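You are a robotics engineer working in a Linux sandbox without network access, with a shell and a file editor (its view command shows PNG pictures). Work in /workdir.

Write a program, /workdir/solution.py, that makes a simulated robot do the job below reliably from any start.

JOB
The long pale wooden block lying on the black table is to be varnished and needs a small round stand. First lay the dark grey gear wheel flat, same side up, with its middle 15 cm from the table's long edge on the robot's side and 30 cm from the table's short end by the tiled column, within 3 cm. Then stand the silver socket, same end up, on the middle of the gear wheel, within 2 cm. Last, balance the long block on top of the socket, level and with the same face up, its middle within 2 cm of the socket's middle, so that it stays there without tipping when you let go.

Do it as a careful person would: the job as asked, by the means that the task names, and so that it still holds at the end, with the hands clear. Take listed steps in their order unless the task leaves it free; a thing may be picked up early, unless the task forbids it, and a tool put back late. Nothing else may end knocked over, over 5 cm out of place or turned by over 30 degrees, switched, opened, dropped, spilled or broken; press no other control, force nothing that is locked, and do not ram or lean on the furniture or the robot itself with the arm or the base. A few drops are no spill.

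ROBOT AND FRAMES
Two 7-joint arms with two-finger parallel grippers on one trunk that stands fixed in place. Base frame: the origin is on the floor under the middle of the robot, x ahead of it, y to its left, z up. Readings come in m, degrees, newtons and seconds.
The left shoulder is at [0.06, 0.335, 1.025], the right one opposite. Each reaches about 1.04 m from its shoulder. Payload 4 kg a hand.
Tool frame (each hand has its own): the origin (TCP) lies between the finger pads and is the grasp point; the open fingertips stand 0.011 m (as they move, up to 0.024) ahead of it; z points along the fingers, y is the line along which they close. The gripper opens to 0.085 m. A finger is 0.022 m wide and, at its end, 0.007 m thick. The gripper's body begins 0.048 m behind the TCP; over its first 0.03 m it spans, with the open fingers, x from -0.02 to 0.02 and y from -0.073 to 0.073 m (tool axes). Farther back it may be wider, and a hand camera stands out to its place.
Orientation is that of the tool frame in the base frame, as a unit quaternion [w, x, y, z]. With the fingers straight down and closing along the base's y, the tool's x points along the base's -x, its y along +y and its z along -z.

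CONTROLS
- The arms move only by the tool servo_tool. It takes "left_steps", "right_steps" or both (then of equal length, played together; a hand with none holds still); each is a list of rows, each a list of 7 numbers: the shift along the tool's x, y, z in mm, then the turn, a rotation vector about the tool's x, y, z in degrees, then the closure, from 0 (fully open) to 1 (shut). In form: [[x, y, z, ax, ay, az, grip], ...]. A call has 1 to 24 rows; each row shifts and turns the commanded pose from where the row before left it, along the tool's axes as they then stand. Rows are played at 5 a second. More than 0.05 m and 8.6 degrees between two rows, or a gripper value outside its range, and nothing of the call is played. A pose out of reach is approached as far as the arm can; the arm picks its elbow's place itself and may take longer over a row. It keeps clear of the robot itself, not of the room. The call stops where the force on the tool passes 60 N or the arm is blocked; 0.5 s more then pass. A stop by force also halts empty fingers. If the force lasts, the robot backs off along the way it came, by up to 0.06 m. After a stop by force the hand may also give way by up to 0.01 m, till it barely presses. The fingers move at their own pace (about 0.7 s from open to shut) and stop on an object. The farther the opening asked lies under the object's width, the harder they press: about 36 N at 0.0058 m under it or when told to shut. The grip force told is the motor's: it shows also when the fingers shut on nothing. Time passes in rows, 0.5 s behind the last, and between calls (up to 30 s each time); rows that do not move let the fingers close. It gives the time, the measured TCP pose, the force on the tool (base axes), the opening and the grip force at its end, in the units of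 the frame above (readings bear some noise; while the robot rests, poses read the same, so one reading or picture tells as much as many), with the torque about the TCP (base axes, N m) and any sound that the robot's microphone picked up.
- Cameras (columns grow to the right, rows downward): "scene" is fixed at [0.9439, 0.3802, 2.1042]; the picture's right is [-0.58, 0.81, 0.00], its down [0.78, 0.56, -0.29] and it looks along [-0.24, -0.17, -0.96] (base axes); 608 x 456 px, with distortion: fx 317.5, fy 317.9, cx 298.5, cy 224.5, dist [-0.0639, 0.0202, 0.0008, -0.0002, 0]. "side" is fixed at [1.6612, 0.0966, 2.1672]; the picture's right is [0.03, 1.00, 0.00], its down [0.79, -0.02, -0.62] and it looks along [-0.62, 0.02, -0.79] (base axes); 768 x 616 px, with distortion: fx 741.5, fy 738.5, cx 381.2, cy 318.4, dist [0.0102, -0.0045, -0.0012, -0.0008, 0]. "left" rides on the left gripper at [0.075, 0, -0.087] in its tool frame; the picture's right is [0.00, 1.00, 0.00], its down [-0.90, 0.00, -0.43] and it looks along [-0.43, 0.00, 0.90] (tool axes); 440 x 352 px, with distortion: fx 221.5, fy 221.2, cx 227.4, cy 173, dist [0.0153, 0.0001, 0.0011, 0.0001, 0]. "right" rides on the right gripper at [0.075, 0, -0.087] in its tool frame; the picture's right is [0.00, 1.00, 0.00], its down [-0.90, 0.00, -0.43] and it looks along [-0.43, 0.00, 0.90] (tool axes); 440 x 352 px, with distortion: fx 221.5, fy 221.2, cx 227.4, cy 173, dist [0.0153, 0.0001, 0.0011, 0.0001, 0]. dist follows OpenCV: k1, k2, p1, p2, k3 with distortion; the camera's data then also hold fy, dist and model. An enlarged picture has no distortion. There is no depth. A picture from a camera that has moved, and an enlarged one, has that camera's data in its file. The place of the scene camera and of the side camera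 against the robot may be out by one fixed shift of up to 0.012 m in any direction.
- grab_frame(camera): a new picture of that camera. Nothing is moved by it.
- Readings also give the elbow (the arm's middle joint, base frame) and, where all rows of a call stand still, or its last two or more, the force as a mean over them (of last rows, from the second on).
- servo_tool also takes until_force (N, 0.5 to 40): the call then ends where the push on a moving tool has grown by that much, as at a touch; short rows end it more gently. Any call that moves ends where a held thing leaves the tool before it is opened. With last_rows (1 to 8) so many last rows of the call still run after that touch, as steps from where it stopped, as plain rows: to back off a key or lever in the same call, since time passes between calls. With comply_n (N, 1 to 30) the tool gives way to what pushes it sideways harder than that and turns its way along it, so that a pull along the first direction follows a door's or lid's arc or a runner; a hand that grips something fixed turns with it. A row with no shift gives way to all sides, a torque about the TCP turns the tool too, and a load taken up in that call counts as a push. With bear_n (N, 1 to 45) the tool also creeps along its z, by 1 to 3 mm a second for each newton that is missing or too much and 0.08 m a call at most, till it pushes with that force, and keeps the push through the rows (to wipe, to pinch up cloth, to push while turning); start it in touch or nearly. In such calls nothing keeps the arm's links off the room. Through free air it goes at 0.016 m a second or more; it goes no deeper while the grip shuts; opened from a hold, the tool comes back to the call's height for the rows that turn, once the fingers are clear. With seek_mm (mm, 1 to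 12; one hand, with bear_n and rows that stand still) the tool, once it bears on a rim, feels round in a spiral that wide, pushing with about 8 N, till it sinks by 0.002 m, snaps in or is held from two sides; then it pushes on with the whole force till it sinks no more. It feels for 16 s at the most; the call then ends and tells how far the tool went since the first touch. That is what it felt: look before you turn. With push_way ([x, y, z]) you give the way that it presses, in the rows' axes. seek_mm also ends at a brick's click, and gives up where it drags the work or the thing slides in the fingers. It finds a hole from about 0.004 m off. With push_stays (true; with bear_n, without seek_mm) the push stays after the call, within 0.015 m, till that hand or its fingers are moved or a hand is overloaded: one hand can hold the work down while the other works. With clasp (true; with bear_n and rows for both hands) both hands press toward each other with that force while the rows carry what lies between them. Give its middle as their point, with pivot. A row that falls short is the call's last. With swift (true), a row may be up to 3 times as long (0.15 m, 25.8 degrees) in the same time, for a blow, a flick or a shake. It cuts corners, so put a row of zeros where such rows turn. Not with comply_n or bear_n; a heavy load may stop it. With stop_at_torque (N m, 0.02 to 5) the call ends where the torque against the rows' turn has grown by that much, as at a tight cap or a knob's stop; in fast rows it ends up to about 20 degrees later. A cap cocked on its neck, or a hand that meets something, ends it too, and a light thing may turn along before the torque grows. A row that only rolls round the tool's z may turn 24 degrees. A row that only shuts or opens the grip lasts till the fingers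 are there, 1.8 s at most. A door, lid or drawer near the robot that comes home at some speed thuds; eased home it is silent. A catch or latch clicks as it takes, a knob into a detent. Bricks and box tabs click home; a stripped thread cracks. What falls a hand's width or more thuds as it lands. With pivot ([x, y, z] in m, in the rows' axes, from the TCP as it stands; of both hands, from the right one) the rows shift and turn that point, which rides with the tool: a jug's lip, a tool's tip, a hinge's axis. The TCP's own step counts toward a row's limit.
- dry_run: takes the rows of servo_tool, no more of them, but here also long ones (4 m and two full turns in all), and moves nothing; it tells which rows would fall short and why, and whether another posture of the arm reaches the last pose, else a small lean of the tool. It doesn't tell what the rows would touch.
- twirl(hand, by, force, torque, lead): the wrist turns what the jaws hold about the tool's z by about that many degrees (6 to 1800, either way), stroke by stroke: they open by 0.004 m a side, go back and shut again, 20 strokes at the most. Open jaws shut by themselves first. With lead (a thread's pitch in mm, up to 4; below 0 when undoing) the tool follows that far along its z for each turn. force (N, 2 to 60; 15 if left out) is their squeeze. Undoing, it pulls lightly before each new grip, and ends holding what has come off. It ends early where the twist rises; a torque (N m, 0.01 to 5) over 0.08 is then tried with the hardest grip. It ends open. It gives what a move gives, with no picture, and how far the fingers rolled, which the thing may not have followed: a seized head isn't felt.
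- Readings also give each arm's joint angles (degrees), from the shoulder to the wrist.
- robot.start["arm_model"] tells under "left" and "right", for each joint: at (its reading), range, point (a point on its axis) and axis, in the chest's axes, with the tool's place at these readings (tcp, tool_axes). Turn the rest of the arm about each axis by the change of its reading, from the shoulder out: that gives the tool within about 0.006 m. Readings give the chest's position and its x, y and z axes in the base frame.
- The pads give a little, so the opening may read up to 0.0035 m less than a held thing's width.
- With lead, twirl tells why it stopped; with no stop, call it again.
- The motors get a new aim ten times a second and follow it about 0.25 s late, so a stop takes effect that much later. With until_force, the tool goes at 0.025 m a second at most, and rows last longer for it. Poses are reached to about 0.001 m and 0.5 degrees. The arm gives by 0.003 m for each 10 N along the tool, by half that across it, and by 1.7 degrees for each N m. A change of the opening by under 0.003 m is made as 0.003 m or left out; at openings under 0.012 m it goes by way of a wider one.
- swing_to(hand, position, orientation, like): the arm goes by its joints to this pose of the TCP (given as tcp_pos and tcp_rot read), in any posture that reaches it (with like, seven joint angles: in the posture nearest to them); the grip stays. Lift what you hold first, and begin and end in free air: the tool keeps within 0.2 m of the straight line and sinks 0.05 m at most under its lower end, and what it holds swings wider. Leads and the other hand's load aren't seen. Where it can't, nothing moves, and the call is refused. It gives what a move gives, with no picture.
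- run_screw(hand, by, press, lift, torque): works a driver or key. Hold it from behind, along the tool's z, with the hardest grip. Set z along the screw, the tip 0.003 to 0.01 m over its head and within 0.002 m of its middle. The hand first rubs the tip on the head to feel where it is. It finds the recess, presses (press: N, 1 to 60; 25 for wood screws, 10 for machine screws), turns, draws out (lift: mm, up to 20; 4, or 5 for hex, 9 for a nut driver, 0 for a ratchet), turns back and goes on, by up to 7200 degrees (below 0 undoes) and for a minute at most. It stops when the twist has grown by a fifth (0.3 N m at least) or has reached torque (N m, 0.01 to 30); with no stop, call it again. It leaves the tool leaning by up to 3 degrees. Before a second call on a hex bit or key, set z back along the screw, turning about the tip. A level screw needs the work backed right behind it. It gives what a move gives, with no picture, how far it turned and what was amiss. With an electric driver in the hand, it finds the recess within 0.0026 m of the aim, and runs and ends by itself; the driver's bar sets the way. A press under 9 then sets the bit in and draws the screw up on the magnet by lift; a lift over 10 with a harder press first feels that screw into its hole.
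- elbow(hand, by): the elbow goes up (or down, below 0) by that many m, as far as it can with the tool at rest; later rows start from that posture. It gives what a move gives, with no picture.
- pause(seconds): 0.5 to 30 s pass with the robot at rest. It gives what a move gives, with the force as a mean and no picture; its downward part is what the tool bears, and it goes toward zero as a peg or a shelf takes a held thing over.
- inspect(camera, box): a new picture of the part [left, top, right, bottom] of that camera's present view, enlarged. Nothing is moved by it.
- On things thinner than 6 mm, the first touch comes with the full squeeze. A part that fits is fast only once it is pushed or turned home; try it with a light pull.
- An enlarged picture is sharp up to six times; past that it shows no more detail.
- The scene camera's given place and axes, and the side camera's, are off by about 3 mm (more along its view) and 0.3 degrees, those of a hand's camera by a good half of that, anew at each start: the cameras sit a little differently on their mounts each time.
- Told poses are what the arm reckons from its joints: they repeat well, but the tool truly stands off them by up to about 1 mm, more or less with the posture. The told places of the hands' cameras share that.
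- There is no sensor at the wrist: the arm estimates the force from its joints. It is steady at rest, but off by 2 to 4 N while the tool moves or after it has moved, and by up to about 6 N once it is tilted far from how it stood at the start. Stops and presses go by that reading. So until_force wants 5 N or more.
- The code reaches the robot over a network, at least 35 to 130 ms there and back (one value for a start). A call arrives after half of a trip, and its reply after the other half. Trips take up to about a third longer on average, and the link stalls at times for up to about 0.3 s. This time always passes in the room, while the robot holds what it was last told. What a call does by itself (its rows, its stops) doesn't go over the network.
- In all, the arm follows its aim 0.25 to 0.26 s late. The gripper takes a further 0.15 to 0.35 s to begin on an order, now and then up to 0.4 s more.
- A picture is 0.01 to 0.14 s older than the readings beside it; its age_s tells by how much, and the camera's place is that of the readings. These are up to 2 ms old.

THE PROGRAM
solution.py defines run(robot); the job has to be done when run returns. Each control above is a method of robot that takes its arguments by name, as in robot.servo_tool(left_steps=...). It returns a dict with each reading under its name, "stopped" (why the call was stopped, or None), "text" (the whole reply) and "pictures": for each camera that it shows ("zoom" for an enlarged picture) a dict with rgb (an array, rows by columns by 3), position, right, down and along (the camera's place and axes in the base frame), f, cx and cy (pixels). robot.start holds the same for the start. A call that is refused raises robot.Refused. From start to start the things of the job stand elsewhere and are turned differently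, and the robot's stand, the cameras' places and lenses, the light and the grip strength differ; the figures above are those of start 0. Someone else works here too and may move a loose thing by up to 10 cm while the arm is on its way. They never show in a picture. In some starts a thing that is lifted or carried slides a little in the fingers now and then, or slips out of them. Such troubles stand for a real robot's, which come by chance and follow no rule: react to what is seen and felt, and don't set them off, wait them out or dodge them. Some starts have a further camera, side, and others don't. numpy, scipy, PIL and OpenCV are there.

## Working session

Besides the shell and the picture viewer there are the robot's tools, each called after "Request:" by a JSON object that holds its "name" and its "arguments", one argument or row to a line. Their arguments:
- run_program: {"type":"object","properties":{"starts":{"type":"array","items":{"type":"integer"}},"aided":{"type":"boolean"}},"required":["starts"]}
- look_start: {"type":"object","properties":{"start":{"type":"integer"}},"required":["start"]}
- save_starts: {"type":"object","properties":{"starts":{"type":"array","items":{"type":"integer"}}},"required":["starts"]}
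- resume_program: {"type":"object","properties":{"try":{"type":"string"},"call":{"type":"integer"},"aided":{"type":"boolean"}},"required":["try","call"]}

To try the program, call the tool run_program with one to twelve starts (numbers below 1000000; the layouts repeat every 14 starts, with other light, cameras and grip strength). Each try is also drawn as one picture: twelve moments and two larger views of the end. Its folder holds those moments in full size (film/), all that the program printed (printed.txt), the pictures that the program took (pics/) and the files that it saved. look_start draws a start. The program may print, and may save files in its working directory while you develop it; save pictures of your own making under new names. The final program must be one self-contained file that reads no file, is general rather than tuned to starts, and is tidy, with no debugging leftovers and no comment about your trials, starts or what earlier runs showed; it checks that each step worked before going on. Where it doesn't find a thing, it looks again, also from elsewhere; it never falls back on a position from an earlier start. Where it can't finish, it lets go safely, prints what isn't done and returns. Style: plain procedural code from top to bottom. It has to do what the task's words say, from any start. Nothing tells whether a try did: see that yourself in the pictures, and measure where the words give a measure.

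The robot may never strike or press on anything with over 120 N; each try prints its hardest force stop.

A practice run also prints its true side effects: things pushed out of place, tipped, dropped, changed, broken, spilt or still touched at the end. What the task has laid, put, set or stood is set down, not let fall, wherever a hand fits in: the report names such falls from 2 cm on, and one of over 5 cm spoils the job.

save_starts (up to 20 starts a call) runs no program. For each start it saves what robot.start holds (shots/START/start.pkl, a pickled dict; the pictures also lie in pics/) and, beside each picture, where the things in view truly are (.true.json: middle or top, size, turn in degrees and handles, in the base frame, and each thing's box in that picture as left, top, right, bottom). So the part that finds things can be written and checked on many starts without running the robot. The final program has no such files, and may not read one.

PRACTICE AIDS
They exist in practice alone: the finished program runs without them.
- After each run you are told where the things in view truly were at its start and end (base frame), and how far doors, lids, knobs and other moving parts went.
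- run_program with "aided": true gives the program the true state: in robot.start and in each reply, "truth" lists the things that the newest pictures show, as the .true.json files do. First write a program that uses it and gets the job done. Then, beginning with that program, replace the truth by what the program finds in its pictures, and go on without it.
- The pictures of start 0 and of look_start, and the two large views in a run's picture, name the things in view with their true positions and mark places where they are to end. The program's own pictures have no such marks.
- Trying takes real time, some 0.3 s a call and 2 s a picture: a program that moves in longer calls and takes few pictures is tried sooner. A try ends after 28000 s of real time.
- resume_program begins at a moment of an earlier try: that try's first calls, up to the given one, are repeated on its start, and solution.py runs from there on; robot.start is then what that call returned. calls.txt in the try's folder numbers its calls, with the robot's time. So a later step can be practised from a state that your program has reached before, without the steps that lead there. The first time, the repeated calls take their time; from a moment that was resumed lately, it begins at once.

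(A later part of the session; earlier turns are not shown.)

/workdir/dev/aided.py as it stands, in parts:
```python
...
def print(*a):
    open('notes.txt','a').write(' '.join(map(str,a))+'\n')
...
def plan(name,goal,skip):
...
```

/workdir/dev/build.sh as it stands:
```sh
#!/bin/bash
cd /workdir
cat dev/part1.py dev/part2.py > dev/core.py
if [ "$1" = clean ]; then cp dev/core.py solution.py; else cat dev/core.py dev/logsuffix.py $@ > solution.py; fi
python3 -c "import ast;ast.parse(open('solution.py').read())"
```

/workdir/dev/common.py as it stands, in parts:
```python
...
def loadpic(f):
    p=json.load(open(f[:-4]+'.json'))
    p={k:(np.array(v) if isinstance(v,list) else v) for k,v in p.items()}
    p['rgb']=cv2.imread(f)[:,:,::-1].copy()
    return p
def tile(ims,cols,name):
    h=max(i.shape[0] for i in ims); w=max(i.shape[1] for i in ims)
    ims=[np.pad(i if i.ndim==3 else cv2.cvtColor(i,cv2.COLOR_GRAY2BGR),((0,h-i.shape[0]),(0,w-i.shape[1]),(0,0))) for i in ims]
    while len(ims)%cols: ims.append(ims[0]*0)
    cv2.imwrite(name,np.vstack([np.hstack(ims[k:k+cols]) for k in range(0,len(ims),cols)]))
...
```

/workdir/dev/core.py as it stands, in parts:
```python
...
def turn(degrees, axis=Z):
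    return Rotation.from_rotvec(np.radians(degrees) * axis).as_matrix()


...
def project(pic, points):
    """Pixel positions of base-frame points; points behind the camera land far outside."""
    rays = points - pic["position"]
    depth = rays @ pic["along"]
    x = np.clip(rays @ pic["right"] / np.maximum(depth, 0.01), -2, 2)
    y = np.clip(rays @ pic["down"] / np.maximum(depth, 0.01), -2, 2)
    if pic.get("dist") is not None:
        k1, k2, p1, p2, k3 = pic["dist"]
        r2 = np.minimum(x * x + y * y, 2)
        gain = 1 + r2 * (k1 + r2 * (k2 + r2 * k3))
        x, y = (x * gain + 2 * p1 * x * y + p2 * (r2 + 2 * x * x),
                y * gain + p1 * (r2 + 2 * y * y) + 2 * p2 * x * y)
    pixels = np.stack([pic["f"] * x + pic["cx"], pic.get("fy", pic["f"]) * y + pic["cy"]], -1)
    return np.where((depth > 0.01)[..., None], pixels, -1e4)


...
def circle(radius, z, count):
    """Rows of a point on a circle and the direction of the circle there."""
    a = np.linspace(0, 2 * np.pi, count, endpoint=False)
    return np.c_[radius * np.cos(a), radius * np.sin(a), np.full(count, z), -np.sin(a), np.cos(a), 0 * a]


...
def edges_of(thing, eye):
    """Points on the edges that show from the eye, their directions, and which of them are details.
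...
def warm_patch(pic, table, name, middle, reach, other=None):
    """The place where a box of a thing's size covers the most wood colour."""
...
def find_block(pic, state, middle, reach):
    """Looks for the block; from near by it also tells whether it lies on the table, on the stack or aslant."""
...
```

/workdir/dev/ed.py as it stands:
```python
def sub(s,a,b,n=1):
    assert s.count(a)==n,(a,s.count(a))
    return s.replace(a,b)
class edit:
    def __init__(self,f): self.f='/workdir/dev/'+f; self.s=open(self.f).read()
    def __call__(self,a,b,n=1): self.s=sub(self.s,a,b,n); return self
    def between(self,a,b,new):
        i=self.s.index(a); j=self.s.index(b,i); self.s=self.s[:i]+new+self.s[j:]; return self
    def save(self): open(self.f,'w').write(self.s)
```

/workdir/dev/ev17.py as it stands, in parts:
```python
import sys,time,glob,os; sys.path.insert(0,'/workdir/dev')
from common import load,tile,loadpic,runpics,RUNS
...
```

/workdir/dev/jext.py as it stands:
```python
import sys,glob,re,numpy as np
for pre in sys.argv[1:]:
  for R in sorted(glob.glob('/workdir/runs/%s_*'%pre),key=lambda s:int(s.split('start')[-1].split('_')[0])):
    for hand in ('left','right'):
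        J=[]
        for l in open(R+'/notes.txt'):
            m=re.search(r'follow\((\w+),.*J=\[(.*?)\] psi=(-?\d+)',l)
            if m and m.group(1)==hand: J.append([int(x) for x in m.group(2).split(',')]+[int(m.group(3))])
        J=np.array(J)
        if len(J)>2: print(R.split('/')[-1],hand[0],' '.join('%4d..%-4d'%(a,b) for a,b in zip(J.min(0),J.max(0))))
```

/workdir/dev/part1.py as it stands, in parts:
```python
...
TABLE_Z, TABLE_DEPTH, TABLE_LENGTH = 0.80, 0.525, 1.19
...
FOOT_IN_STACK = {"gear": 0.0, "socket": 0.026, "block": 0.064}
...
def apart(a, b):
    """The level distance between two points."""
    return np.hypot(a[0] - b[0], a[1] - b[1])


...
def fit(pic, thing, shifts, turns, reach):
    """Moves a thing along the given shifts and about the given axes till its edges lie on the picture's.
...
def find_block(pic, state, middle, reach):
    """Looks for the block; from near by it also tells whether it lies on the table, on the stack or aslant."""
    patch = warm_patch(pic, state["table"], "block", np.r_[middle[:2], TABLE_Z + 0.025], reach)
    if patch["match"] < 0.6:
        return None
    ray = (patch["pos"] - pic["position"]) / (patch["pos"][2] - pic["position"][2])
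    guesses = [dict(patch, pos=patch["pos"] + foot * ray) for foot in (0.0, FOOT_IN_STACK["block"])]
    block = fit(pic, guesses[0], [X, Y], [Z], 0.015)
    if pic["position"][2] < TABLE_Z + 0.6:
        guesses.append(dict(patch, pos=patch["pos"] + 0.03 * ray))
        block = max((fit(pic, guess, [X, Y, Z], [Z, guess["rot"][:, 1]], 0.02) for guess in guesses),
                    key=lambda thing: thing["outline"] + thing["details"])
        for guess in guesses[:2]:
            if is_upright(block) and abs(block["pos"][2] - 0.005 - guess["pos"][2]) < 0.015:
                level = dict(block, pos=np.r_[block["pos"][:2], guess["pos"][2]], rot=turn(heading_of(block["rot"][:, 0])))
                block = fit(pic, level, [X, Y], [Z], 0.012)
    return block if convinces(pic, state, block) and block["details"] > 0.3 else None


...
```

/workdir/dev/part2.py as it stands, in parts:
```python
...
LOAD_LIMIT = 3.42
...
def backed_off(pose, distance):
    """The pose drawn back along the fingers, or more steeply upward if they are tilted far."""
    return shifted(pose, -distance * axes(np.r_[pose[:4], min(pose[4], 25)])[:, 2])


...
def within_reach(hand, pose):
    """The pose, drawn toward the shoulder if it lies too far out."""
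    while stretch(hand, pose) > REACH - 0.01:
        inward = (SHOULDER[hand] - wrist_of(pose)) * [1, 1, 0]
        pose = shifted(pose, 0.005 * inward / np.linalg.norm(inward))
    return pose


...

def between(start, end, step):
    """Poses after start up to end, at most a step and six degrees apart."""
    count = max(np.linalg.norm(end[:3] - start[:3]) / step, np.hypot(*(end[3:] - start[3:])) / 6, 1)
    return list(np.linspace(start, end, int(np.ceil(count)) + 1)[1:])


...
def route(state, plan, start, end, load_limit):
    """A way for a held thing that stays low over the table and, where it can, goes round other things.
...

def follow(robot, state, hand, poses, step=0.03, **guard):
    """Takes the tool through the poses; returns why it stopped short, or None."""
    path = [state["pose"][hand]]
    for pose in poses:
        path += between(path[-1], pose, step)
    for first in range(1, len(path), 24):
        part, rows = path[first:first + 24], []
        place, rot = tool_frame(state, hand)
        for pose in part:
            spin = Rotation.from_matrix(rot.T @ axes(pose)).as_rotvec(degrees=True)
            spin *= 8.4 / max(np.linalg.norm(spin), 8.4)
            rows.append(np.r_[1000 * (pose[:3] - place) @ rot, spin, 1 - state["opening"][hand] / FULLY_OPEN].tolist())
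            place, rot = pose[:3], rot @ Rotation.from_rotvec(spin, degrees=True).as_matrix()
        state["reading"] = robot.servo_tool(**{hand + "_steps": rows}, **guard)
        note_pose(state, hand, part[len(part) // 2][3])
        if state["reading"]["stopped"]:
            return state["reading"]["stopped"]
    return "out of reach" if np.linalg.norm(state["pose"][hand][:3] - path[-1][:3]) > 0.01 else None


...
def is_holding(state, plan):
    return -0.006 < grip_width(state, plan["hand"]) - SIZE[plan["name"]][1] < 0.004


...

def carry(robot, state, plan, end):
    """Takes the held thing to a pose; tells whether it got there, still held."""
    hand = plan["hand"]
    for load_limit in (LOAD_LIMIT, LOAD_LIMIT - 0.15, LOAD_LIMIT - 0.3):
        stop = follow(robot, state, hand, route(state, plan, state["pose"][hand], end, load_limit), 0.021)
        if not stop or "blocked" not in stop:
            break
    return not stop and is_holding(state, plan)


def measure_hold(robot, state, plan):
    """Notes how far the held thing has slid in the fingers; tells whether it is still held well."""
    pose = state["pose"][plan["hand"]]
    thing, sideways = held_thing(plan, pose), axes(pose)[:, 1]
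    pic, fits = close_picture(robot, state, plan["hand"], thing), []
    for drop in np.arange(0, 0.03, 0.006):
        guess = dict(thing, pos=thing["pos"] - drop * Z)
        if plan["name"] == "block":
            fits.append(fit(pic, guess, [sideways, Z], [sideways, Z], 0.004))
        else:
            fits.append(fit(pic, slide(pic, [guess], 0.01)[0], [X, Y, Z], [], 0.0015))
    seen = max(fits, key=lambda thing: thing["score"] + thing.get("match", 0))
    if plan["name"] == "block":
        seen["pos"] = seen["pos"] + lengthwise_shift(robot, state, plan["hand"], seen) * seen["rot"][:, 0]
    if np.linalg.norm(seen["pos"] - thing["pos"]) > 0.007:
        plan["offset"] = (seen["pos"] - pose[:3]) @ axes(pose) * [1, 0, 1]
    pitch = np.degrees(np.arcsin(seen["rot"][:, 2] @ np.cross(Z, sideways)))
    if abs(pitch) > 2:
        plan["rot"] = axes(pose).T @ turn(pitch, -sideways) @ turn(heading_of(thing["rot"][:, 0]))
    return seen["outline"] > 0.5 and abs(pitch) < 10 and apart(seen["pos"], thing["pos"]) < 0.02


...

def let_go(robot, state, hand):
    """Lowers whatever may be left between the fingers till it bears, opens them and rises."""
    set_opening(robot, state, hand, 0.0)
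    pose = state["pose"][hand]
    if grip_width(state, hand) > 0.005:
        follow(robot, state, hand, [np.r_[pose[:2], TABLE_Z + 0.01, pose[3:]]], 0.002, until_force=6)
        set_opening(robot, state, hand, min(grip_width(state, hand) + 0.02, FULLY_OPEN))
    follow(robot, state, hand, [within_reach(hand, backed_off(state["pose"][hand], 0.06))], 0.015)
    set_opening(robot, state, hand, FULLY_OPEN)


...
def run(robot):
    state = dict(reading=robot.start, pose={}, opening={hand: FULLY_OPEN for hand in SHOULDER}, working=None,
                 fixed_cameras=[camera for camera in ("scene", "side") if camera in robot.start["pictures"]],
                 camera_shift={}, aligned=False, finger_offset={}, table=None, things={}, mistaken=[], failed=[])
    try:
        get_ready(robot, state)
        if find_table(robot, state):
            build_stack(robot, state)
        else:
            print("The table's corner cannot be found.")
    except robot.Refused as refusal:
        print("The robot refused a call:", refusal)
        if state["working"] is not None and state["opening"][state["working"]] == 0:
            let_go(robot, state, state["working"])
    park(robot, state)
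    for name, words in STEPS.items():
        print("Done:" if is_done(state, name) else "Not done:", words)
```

```bash
cd /workdir/dev && cat > t_lost.py <<'E'
import sys; sys.path.insert(0,'/workdir/dev')
from common import loadpic,tile
import core, numpy as np, cv2
from core import *
pic=loadpic('/workdir/runs/014_start133/pics/169_left.png')
table=dict(corner=np.array([0.4855,-0.43,0.8]),rot=np.eye(3))
state=dict(table=table,things={})
pic['rgb']=pic['rgb'][:310]
mid=np.array([0.6463,-0.1432,0.8942])
patch=warm_patch(pic,table,'block',np.r_[mid[:2],0.825],0.14); print(patch)
print(find_block(pic,state,mid,0.14))
im=pic['rgb'][:,:,::-1].copy()
for th,c in ((patch,(0,0,255)),(dict(name='block',pos=np.array([0.6469,-0.142,0.889]),rot=turn(130.2)),(0,255,0))):
    for p in project(pic,edges_of(th,pic['position'])[0]): cv2.circle(im,tuple(p.astype(int).tolist()),1,c,-1)
tile([cv2.resize(pic['rgb'][:,:,::-1],None,fx=1.5,fy=1.5),cv2.resize(im,None,fx=1.5,fy=1.5)],2,'out/lost.png')
E
python3 t_lost.py
```

```text
{'name': 'block', 'pos': array([ 0.6863, -0.1732,  0.825 ]), 'rot': array([[-0.61566148, -0.78801075,  0.        ],
       [ 0.78801075, -0.61566148,  0.        ],
       [ 0.        ,  0.        ,  1.        ]]), 'match': np.float32(0.8487361)}
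None
```

View /workdir/dev/out/lost.png

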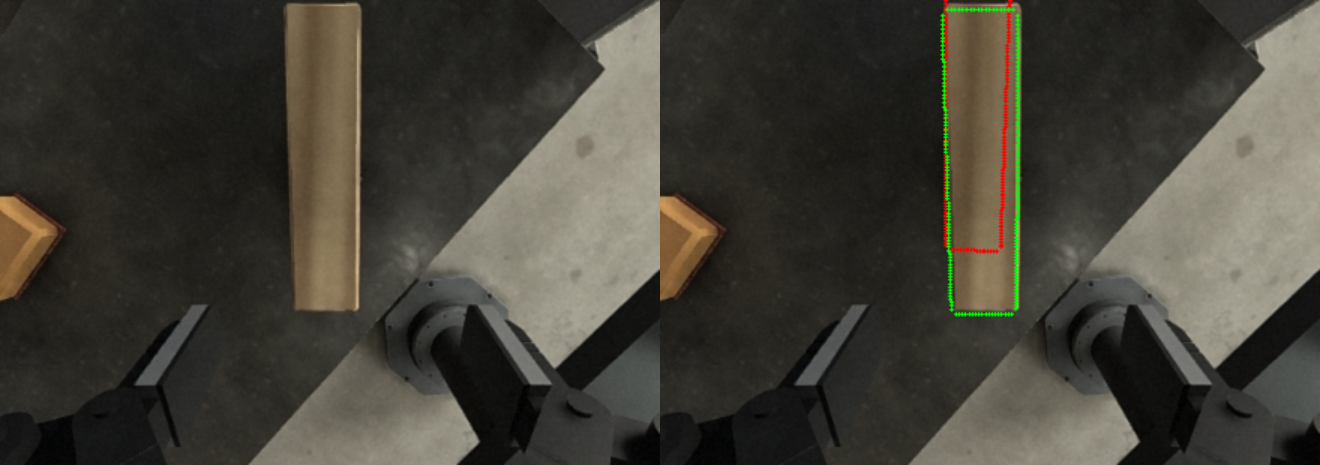

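```bash
cd /workdir/dev && python3 - <<'E'
from ed import *
e=edit('part1.py')
e.between('''    patch = warm_patch(pic, state["table"], "block"''','''        for guess in guesses[:2]:''','''    near = pic["position"][2] < TABLE_Z + 0.6
    guesses = [warm_patch(pic, state["table"], "block", np.r_[middle[:2], TABLE_Z + 0.025 + foot], reach)
               for foot in ((0.0, FOOT_IN_STACK["block"], 0.03) if near else (0.0,))]
    if max(guess["match"] for guess in guesses) < 0.6:
        return None
    block = fit(pic, guesses[0], [X, Y], [Z], 0.015)
    if near:
        block = max((fit(pic, guess, [X, Y, Z], [Z, guess["rot"][:, 1]], 0.02) for guess in guesses),
                    key=lambda thing: thing["outline"] + thing["details"])
''')
e.save()
e=edit('part2.py')
e('''def between(start, end, step):
    """Poses after start up to end, at most a step and six degrees apart."""
    count = max(np.linalg.norm(end[:3] - start[:3]) / step, np.hypot(*(end[3:] - start[3:])) / 6, 1)
''','''def between(start, end, step, climb=np.inf):
    """Poses after start up to end, at most a step, a climb in height and six degrees apart."""
    count = max(np.linalg.norm(end[:3] - start[:3]) / step, abs(end[2] - start[2]) / climb,
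                np.hypot(*(end[3:] - start[3:])) / 6, 1)
''')
e('''def follow(robot, state, hand, poses, step=0.03, **guard):''','''def follow(robot, state, hand, poses, step=0.03, climb=np.inf, **guard):''')
e('''        path += between(path[-1], pose, step)''','''        path += between(path[-1], pose, step, climb)''')
e.between('''def carry(robot''','''def measure_hold''','''def carry(robot, state, plan, end):
    """Takes the held thing to a pose, rising and sinking gently; tells whether it got there, still held.

    A gear that keeps slipping is drawn along the table all the way.
    """
    hand = plan["hand"]
    slippery = plan["name"] == "gear" and state["lost"].count("gear") > 1
    for load_limit in [0.0] if slippery else [LOAD_LIMIT, LOAD_LIMIT - 0.15, LOAD_LIMIT - 0.3]:
        stop = follow(robot, state, hand, route(state, plan, state["pose"][hand], end, load_limit), 0.021, 0.0025)
        if not stop or "blocked" not in stop:
            break
    return not stop and is_holding(state, plan)


''')
e('''    follow(robot, state, hand, [within_reach(hand, backed_off(state["pose"][hand], 0.06))], 0.015)
    set_opening''','''    clear = within_reach(hand, backed_off(state["pose"][hand], 0.06))
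    if follow(robot, state, hand, [clear], 0.015):
        follow(robot, state, hand, [clear], 0.015)
    set_opening''')
e('''        let_go(robot, state, hand)
        resting''','''        let_go(robot, state, hand)
        state["lost"].append(name)
        resting''')
e('''things={}, mistaken=[], failed=[])''','''things={}, mistaken=[], failed=[], lost=[])''')
e.save()
E
./build.sh; python3 t_lost.py; cat ev11.py; time python3 ev11.py | tail -30
```

```text
{'name': 'block', 'pos': array([ 0.6863, -0.1732,  0.825 ]), 'rot': array([[-0.61566148, -0.78801075,  0.        ],
       [ 0.78801075, -0.61566148,  0.        ],
       [ 0.        ,  0.        ,  1.        ]]), 'match': np.float32(0.8487361)}
{'name': 'block', 'pos': array([ 0.64856317, -0.14663449,  0.889     ]), 'rot': array([[-0.64610447, -0.76324898,  0.        ],
       [ 0.76324898, -0.64610447,  0.        ],
       [ 0.        ,  0.        ,  1.        ]]), 'match': np.float32(0.8785627), 'outline': np.float64(0.9665724200966918), 'details': np.float64(0.9542198181152344), 'score': np.float32(0.9643265)}
import sys,time; sys.path.insert(0,'/workdir/dev')
from common import load,tile,loadpic,runpics,RUNS
import part1
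from part1 import *
from collections import defaultdict
np.set_printoptions(suppress=True,precision=2,linewidth=200)
O=defaultdict(list)
def true(T,n):
    t=T[n]; c=np.array(t['centre'],float)
    if n=='gear': c[2]+=0.002
    return dict(name=n,pos=c,rot=turn(t['yaw']))
for R in RUNS:
    L=runpics(R); top=L[0]['T']['table']['top']; table=dict(corner=np.array([top[0]-0.2625,top[1]-0.595,0.8]),rot=np.eye(3)); s=int(R.split('start')[1]); k=0; T={}
    for e in L:
        T.update(e['T']); p=loadpic(e['file']); w=e['tag'].split()
        state=dict(table=table,things={'gear':true(T,'gear')}); jobs=[]
        if e['tag']=='tile':
            c=on_table(table,(0.14,0.40)[k//2],(0.12,0.42)[k%2]); k+=1; jobs=[('gear',c,0.17),('socket',c,0.17)]
        elif w[0] in('look','placed') and not e['zoom']:
            jobs=[(n,true(T,w[1])['pos']+0.01,0.13) for n in ('gear','socket','block')]
        for n,c,reach in jobs:
            t0=time.time(); q=FINDERS[n](p,state,c,reach); tr=true(T,n); inside=(np.abs(tr['pos']-c)[:2]<reach-0.02).all() and in_picture(p,project(p,tr['pos']))
            if q is None:
                if inside and (n==w[-1] or e['tag']=='tile' or (n,e['tag'])==('gear','placed socket')): print('MISS',s,e['tag'],n,e['file'])
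                continue
            d=(q['pos']-tr['pos'])*1000
            if np.linalg.norm(d)>(25 if e['tag']=='tile' else 9): print('FALSE',s,e['tag'],n,d,q['rot'][2,2].round(2),q['match'],q['outline'],q['details'],e['file']); continue
            O[n,e['tag'],bool(is_standing(q))].append([q['match'],q['outline'],q['details'],*np.abs(d),time.time()-t0])
for k in sorted(O): a=np.array(O[k]); print(k,len(a),'min',a.min(0)[:3],'max',a.max(0)[3:])
('block', 'look block', True) 13 min [0.75 0.91 0.85] max [2.41 6.28 0.   0.3 ]
('block', 'placed block', True) 12 min [0.84 0.94 0.81] max [2.79 4.27 1.   0.28]
('block', 'placed gear', True) 1 min [0.65 0.92 0.97] max [0.03 0.25 0.   0.3 ]
('block', 'placed socket', True) 1 min [0.85 0.95 0.92] max [0.08 0.37 0.   0.29]
('gear', 'look gear', True) 19 min [0.6  0.95 0.83] max [2.01 3.59 0.   0.08]
('gear', 'look socket', True) 6 min [0.37 0.63 0.54] max [2.07 2.26 0.   0.07]
('gear', 'placed gear', True) 11 min [0.64 0.82 0.74] max [3.24 3.27 0.   0.07]
('gear', 'placed socket', True) 12 min [0.32 0.77 0.42] max [2.9  2.59 0.   0.07]
('gear', 'tile', True) 16 min [0.68 0.96 0.78] max [13.09 13.58  0.    0.12]
('socket', 'look block', True) 1 min [0.43 0.99 0.99] max [1.61 2.36 0.   0.03]
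('socket', 'look gear', True) 2 min [0.56 0.73 0.74] max [0.81 3.76 0.   0.05]
('socket', 'look socket', False) 2 min [0.49 0.63 0.  ] max [0.74 0.7  0.   0.2 ]
('socket', 'look socket', True) 15 min [0.57 0.45 0.35] max [2.46 2.04 0.   0.05]
('socket', 'placed gear', True) 2 min [0.72 0.79 0.46] max [0.78 1.8  0.   0.04]
('socket', 'placed socket', False) 1 min [0.56 0.82 0.  ] max [2.   1.1  0.   0.22]
('socket', 'placed socket', True) 11 min [0.62 0.77 0.78] max [3.9  1.91 0.   0.04]
('socket', 'tile', True) 19 min [0.74 0.7  0.82] max [11.49 12.72  0.    0.09]
real	0m56.145s
user	0m54.271s
sys	0m2.677s
```

```bash
cd /workdir && dev/build.sh && grep -n "slippery\|climb" solution.py | head && tail -5 solution.py
```

```text
766:def between(start, end, step, climb=np.inf):
767:    """Poses after start up to end, at most a step, a climb in height and six degrees apart."""
768:    count = max(np.linalg.norm(end[:3] - start[:3]) / step, abs(end[2] - start[2]) / climb,
854:def follow(robot, state, hand, poses, step=0.03, climb=np.inf, **guard):
858:        path += between(path[-1], pose, step, climb)
1163:    slippery = plan["name"] == "gear" and state["lost"].count("gear") > 1
1164:    for load_limit in [0.0] if slippery else [LOAD_LIMIT, LOAD_LIMIT - 0.15, LOAD_LIMIT - 0.3]:
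_ls = lengthwise_shift
def lengthwise_shift(robot, state, hand, block):
    import os
    with open("ls_%d.pkl" % robot.n, "wb") as f: _pk.dump(({k: v for k, v in state.items() if k != "reading"}, hand, block), f)
    return _ls(robot, state, hand, block)
```

Request:
{"name": "run_program", "arguments": {
  "starts": [124,128,133,134,135,136,137,138,139,140,141,142]
}}

```text
start 124: the program ran to its end; ended at 195 s after 142 calls; force stops 0; side effects: none; picture: runs/018_start124/film.png
truly, at the start (base frame, m): gear wheel middle [0.886, -0.125, 0.811], turned -76.0 degrees; far black table top top [0.697, 0.365, 0.8], turned 0.0 degrees; socket middle [0.862, -0.01, 0.819], turned -156.0 degrees; wooden block middle [0.701, 0.207, 0.825], turned 88.0 degrees; sanding block middle [0.83, 0.36, 0.817], turned 90.0 degrees
truly, at the end (base frame, m): gear wheel middle [0.59, 0.075, 0.811], turned -32.0 degrees; far black table top top [0.697, 0.365, 0.8], turned 0.0 degrees; socket middle [0.59, 0.074, 0.845], turned 154.0 degrees; wooden block middle [0.59, 0.074, 0.889], turned 130.0 degrees
Done: the gear wheel laid at its place
Done: the socket stood on the gear wheel
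Done: the long block balanced on the socket

start 128: the program ran to its end; ended at 152 s after 106 calls; force stops 0; side effects: none; picture: runs/018_start128/film.png
truly, at the start (base frame, m): gear wheel middle [0.902, -0.229, 0.811], turned -15.0 degrees; far black table top top [0.798, 0.165, 0.8], turned 0.0 degrees; socket middle [0.803, 0.097, 0.819], turned 46.0 degrees; wooden block middle [0.625, 0.215, 0.825], turned 88.0 degrees
truly, at the end (base frame, m): gear wheel middle [0.687, -0.127, 0.811], turned -24.0 degrees; far black table top top [0.798, 0.165, 0.8], turned 0.0 degrees; socket middle [0.685, -0.13, 0.845], turned 36.0 degrees; wooden block middle [0.687, -0.13, 0.889], turned 39.0 degrees
Done: the gear wheel laid at its place
Done: the socket stood on the gear wheel
Done: the long block balanced on the socket

start 133: the program ran to its end; ended at 227 s after 153 calls; force stops 0; side effects: none; picture: runs/018_start133/film.png
truly, at the start (base frame, m): gear wheel middle [0.635, -0.345, 0.811], turned 55.0 degrees; far black table top top [0.748, 0.165, 0.8], turned 0.0 degrees; socket middle [0.785, -0.134, 0.819], turned 76.0 degrees; wooden block middle [0.662, 0.099, 0.825], turned 88.0 degrees
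truly, at the end (base frame, m): gear wheel middle [0.639, -0.128, 0.811], turned 85.0 degrees; far black table top top [0.748, 0.165, 0.8], turned 0.0 degrees; socket middle [0.639, -0.127, 0.845], turned 87.0 degrees; wooden block middle [0.647, -0.131, 0.889], turned 140.0 degrees
Done: the gear wheel laid at its place
Done: the socket stood on the gear wheel
Done: the long block balanced on the socket

start 134: the program ran to its end; ended at 208 s after 133 calls; force stops 0; side effects: none; picture: runs/018_start134/film.png
truly, at the start (base frame, m): gear wheel middle [0.757, -0.223, 0.811], turned -87.0 degrees; far black table top top [0.748, 0.215, 0.8], turned 0.0 degrees; socket middle [0.99, -0.042, 0.819], turned -28.0 degrees; wooden block middle [0.542, 0.104, 0.825], turned 88.0 degrees
truly, at the end (base frame, m): gear wheel middle [0.638, -0.079, 0.811], turned -67.0 degrees; far black table top top [0.748, 0.215, 0.8], turned 0.0 degrees; socket middle [0.638, -0.081, 0.845], turned -68.0 degrees; wooden block middle [0.641, -0.082, 0.889], turned 30.0 degrees
Done: the gear wheel laid at its place
Done: the socket stood on the gear wheel
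Done: the long block balanced on the socket

start 135: the program ran to its end; ended at 200 s after 124 calls; force stops 0; side effects: none; picture: runs/018_start135/film.png
truly, at the start (base frame, m): gear wheel middle [0.911, -0.222, 0.811], turned 16.0 degrees; far black table top top [0.797, 0.215, 0.8], turned 0.0 degrees; socket middle [0.953, 0.031, 0.819], turned 157.0 degrees; wooden block middle [0.736, 0.237, 0.825], turned 88.0 degrees
truly, at the end (base frame, m): gear wheel middle [0.687, -0.077, 0.811], turned -14.0 degrees; far black table top top [0.797, 0.215, 0.8], turned 0.0 degrees; socket middle [0.689, -0.071, 0.845], turned 107.0 degrees; wooden block middle [0.69, -0.067, 0.889], turned 130.0 degrees
Done: the gear wheel laid at its place
Done: the socket stood on the gear wheel
Done: the long block balanced on the socket

start 136: the program ran to its end; ended at 163 s after 109 calls; force stops 0; side effects: none; picture: runs/018_start136/film.png
truly, at the start (base frame, m): gear wheel middle [0.94, -0.314, 0.811], turned 33.0 degrees; far black table top top [0.747, 0.165, 0.8], turned 0.0 degrees; socket middle [0.629, -0.232, 0.819], turned -139.0 degrees; wooden block middle [0.528, 0.034, 0.825], turned 88.0 degrees
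truly, at the end (base frame, m): gear wheel middle [0.636, -0.128, 0.811], turned 3.0 degrees; far black table top top [0.747, 0.165, 0.8], turned 0.0 degrees; socket middle [0.638, -0.128, 0.845], turned -159.0 degrees; wooden block middle [0.639, -0.13, 0.889], turned 30.0 degrees
Done: the gear wheel laid at its place
Done: the socket stood on the gear wheel
Done: the long block balanced on the socket

start 137: the program ran to its end; ended at 139 s after 96 calls; force stops 0; side effects: none; picture: runs/018_start137/film.png
truly, at the start (base frame, m): gear wheel middle [0.545, -0.17, 0.811], turned -155.0 degrees; far black table top top [0.748, 0.165, 0.8], turned 0.0 degrees; socket middle [0.755, -0.093, 0.819], turned 120.0 degrees; wooden block middle [0.763, 0.121, 0.825], turned 88.0 degrees
truly, at the end (base frame, m): gear wheel middle [0.637, -0.127, 0.811], turned -155.0 degrees; far black table top top [0.748, 0.165, 0.8], turned 0.0 degrees; socket middle [0.637, -0.126, 0.845], turned 120.0 degrees; wooden block middle [0.637, -0.125, 0.889], turned 128.0 degrees
Done: the gear wheel laid at its place
Done: the socket stood on the gear wheel
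Done: the long block balanced on the socket

start 138: the program ran to its end; ended at 170 s after 125 calls; force stops 0; side effects: none; picture: runs/018_start138/film.png
truly, at the start (base frame, m): gear wheel middle [0.886, -0.125, 0.811], turned -76.0 degrees; far black table top top [0.697, 0.365, 0.8], turned 0.0 degrees; socket middle [0.862, -0.01, 0.819], turned -156.0 degrees; wooden block middle [0.701, 0.207, 0.825], turned 88.0 degrees
truly, at the end (base frame, m): gear wheel middle [0.587, 0.074, 0.811], turned -79.0 degrees; far black table top top [0.697, 0.365, 0.8], turned 0.0 degrees; socket middle [0.59, 0.074, 0.845], turned 155.0 degrees; wooden block middle [0.589, 0.075, 0.889], turned 130.0 degrees
Done: the gear wheel laid at its place
Done: the socket stood on the gear wheel
Done: the long block balanced on the socket

start 139: the program ran to its end; ended at 180 s after 129 calls; force stops 0; side effects: none; picture: runs/018_start139/film.png
truly, at the start (base frame, m): gear wheel middle [0.847, -0.181, 0.811], turned -73.0 degrees; far black table top top [0.797, 0.115, 0.8], turned 0.0 degrees; socket middle [0.801, -0.025, 0.819], turned -32.0 degrees; wooden block middle [0.636, 0.067, 0.825], turned 88.0 degrees
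truly, at the end (base frame, m): gear wheel middle [0.689, -0.179, 0.811], turned -99.0 degrees; far black table top top [0.797, 0.115, 0.8], turned 0.0 degrees; socket middle [0.69, -0.179, 0.845], turned -25.0 degrees; wooden block middle [0.688, -0.182, 0.889], turned 30.0 degrees
Done: the gear wheel laid at its place
Done: the socket stood on the gear wheel
Done: the long block balanced on the socket

start 140: the program ran to its end; ended at 171 s after 119 calls; force stops 0; side effects: none; picture: runs/018_start140/film.png
truly, at the start (base frame, m): gear wheel middle [0.594, -0.307, 0.811], turned -53.0 degrees; far black table top top [0.797, 0.165, 0.8], turned 0.0 degrees; socket middle [0.789, 0.084, 0.819], turned 107.0 degrees; wooden block middle [0.582, 0.233, 0.825], turned 88.0 degrees
truly, at the end (base frame, m): gear wheel middle [0.688, -0.125, 0.811], turned -41.0 degrees; far black table top top [0.797, 0.165, 0.8], turned 0.0 degrees; socket middle [0.688, -0.129, 0.845], turned 99.0 degrees; wooden block middle [0.691, -0.126, 0.889], turned 30.0 degrees
Done: the gear wheel laid at its place
Done: the socket stood on the gear wheel
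Done: the long block balanced on the socket

start 141: the program ran to its end; ended at 153 s after 104 calls; force stops 0; side effects: none; picture: runs/018_start141/film.png
truly, at the start (base frame, m): gear wheel middle [0.925, -0.289, 0.811], turned -4.0 degrees; far black table top top [0.747, 0.165, 0.8], turned 0.0 degrees; socket middle [0.618, -0.221, 0.819], turned -142.0 degrees; wooden block middle [0.624, 0.19, 0.825], turned 88.0 degrees
truly, at the end (base frame, m): gear wheel middle [0.635, -0.125, 0.811], turned -34.0 degrees; far black table top top [0.747, 0.165, 0.8], turned 0.0 degrees; socket middle [0.634, -0.126, 0.845], turned -163.0 degrees; wooden block middle [0.632, -0.124, 0.889], turned 140.0 degrees
Done: the gear wheel laid at its place
Done: the socket stood on the gear wheel
Done: the long block balanced on the socket

start 142: the program ran to its end; ended at 161 s after 112 calls; force stops 0; side effects: none; picture: runs/018_start142/film.png
truly, at the start (base frame, m): gear wheel middle [0.902, -0.229, 0.811], turned -15.0 degrees; far black table top top [0.798, 0.165, 0.8], turned 0.0 degrees; socket middle [0.803, 0.097, 0.819], turned 46.0 degrees; wooden block middle [0.625, 0.215, 0.825], turned 88.0 degrees
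truly, at the end (base frame, m): gear wheel middle [0.687, -0.125, 0.811], turned -31.0 degrees; far black table top top [0.798, 0.165, 0.8], turned 0.0 degrees; socket middle [0.688, -0.125, 0.845], turned 37.0 degrees; wooden block middle [0.691, -0.123, 0.889], turned 40.0 degrees
Done: the gear wheel laid at its place
Done: the socket stood on the gear wheel
Done: the long block balanced on the socket
```

```bash
cd /workdir && python3 dev/chk.py 018; python3 dev/jext.py 018; for r in runs/018_*; do echo $r $(grep "set_opening(.*0.0000)" $r/notes.txt | sed 's/.*w=\([0-9.]*\) gf=\([0-9.]*\).*/\1:\2/' | tr '\n' ' ') $(ls $r/pics | grep -c side); done
```

```text
018_start124 right gear |40.8 SLIP|45.0 set_down!|right gear |68.2 SLIP|73.4 set_down!|left gear |left socket |left block 
018_start128 46.3 close_in!|right gear |left socket |right block 
018_start133 right gear |right socket |75.2 SLIP|78.5 line_up!|right socket |left block |left block |213.7 close_in!|222.8 pick_up!
018_start134 right gear |right socket |131.3 close_in!|right block |142.9 SLIP|148.7 line_up!|170.4 close_in!|right block 
018_start135 right gear |left socket |125.9 close_in!|135.8 close_in!|154.4 close_in!|left block 
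018_start136 right gear |right socket |124.0 close_in!|right block 
018_start137 right gear |right socket |left block 
018_start138 37.3 close_in!|right gear |46.0 SLIP|51.5 set_down!|left gear |left socket |left block 
018_start139 right gear |40.5 SLIP|43.2 set_down!|43.9 SLIP|right gear |right socket |93.6 SLIP|97.2 line_up!|right socket |right block 
018_start140 38.8 close_in!|right gear |48.5 SLIP|50.8 set_down!|52.2 SLIP|right gear |left socket |right block 
018_start141 right gear |right socket |left block 
018_start142 right gear |40.1 SLIP|44.2 set_down!|right gear |left socket |right block 
018_start124 l  -53..22      5..69    -64..1      29..99      0..23     24..102   -14..74    -46..0   
018_start124 r    6..42      4..76    -29..7      28..99      1..49     37..93    -89..-34    -4..16  
018_start128 l  -47..33      5..60    -46..2      54..99      0..18     37..85    -18..13    -13..0   
018_start128 r   -8..36      4..67    -24..23     39..105   -16..10     20..85    -31..57     -4..23  
018_start133 l  -45..44      4..60    -46..9      31..100    -1..13     50..87    -14..70    -28..1   
018_start133 r  -42..16      4..60    -52..0      30..99      0..15     31..104   -57..3       0..18  
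018_start134 l  -51..-24     5..11    -51..-13    88..99      1..9      76..84    -15..11    -12..-2  
018_start134 r   -2..82      4..80    -36..63     26..101   -16..28     17..98   -100..45    -43..27  
018_start135 l  -46..22      5..78    -57..8      26..98      1..22     24..98   -100..84    -53..4   
018_start135 r  -32..59      4..68    -48..38     44..101    -6..25     27..87    -58..1     -27..23  
018_start136 l  -46..-21     6..11    -46..-10    88..98      1..8      76..84    -13..11    -11..-2  
018_start136 r   -6..75      4..68    -35..58     44..101    -8..19     22..90    -64..54    -39..23  
018_start137 l  -46..33      5..70    -46..10     24..99     -1..8      54..92    -14..74    -27..1   
018_start137 r  -37..14      5..60    -48..-6     50..99      0..18     37..86    -35..1       1..17  
018_start138 l  -55..25      4..69    -67..-1     28..99      0..27     25..104   -45..74    -48..0   
018_start138 r    3..39      6..70    -34..-4     35..104     3..53     40..76    -86..-28     4..13  
018_start139 l  -46..-21     5..11    -46..-10    88..98      1..8      76..84    -14..11    -11..-2  
018_start139 r  -33..16      5..66    -46..-8     32..99      2..38     29..89    -60..48      3..42  
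018_start140 l  -46..32      5..58    -46..0      53..100     0..20     37..85    -18..13    -15..0   
018_start140 r  -22..28      6..68    -43..-17    38..99      1..23     29..83    -24..40      3..39  
018_start141 l  -47..37      5..54    -46..15     31..100    -1..8      55..87    -14..80    -21..1   
018_start141 r  -44..73      5..67    -54..54     49..100    -7..14     22..87    -70..30    -36..20  
018_start142 l  -46..33      5..60    -46..2      54..98      0..17     37..84    -16..12    -13..0   
018_start142 r  -23..27      5..68    -27..4      46..104    -8..27     18..76    -41..46     -2..25  
runs/018_start124 0.0796:31.5 0.0000:24.6 0.0792:32.0 0.0000:25.5 0.0799:32.3 0.0374:31.6 0.0601:31.7 6
runs/018_start128 0.0797:26.2 0.0384:25.6 0.0600:26.0 6
runs/018_start133 0.0799:19.9 0.0383:19.4 0.0000:15.3 0.0389:19.3 0.0601:19.6 0.0601:20.1 6
runs/018_start134 0.0799:37.0 0.0381:37.4 0.0598:36.4 0.0000:26.7 0.0598:36.8 6
runs/018_start135 0.0792:21.6 0.0384:22.2 0.0598:21.4 6
runs/018_start136 0.0797:43.3 0.0381:43.2 0.0601:43.5 6
runs/018_start137 0.0796:42.5 0.0380:42.7 0.0616:41.3 6
runs/018_start138 0.0795:39.6 0.0000:29.2 0.0795:38.5 0.0371:39.9 0.0600:39.8 6
runs/018_start139 0.0794:29.5 0.0000:20.0 0.0800:30.1 0.0384:29.4 0.0000:23.7 0.0371:29.4 0.0602:29.1 6
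runs/018_start140 0.0792:40.6 0.0000:31.1 0.0788:40.2 0.0385:40.7 0.0601:40.4 6
runs/018_start141 0.0794:33.9 0.0376:32.8 0.0600:33.5 6
runs/018_start142 0.0796:39.2 0.0000:24.5 0.0800:39.1 0.0384:39.1 0.0609:39.2 6
```

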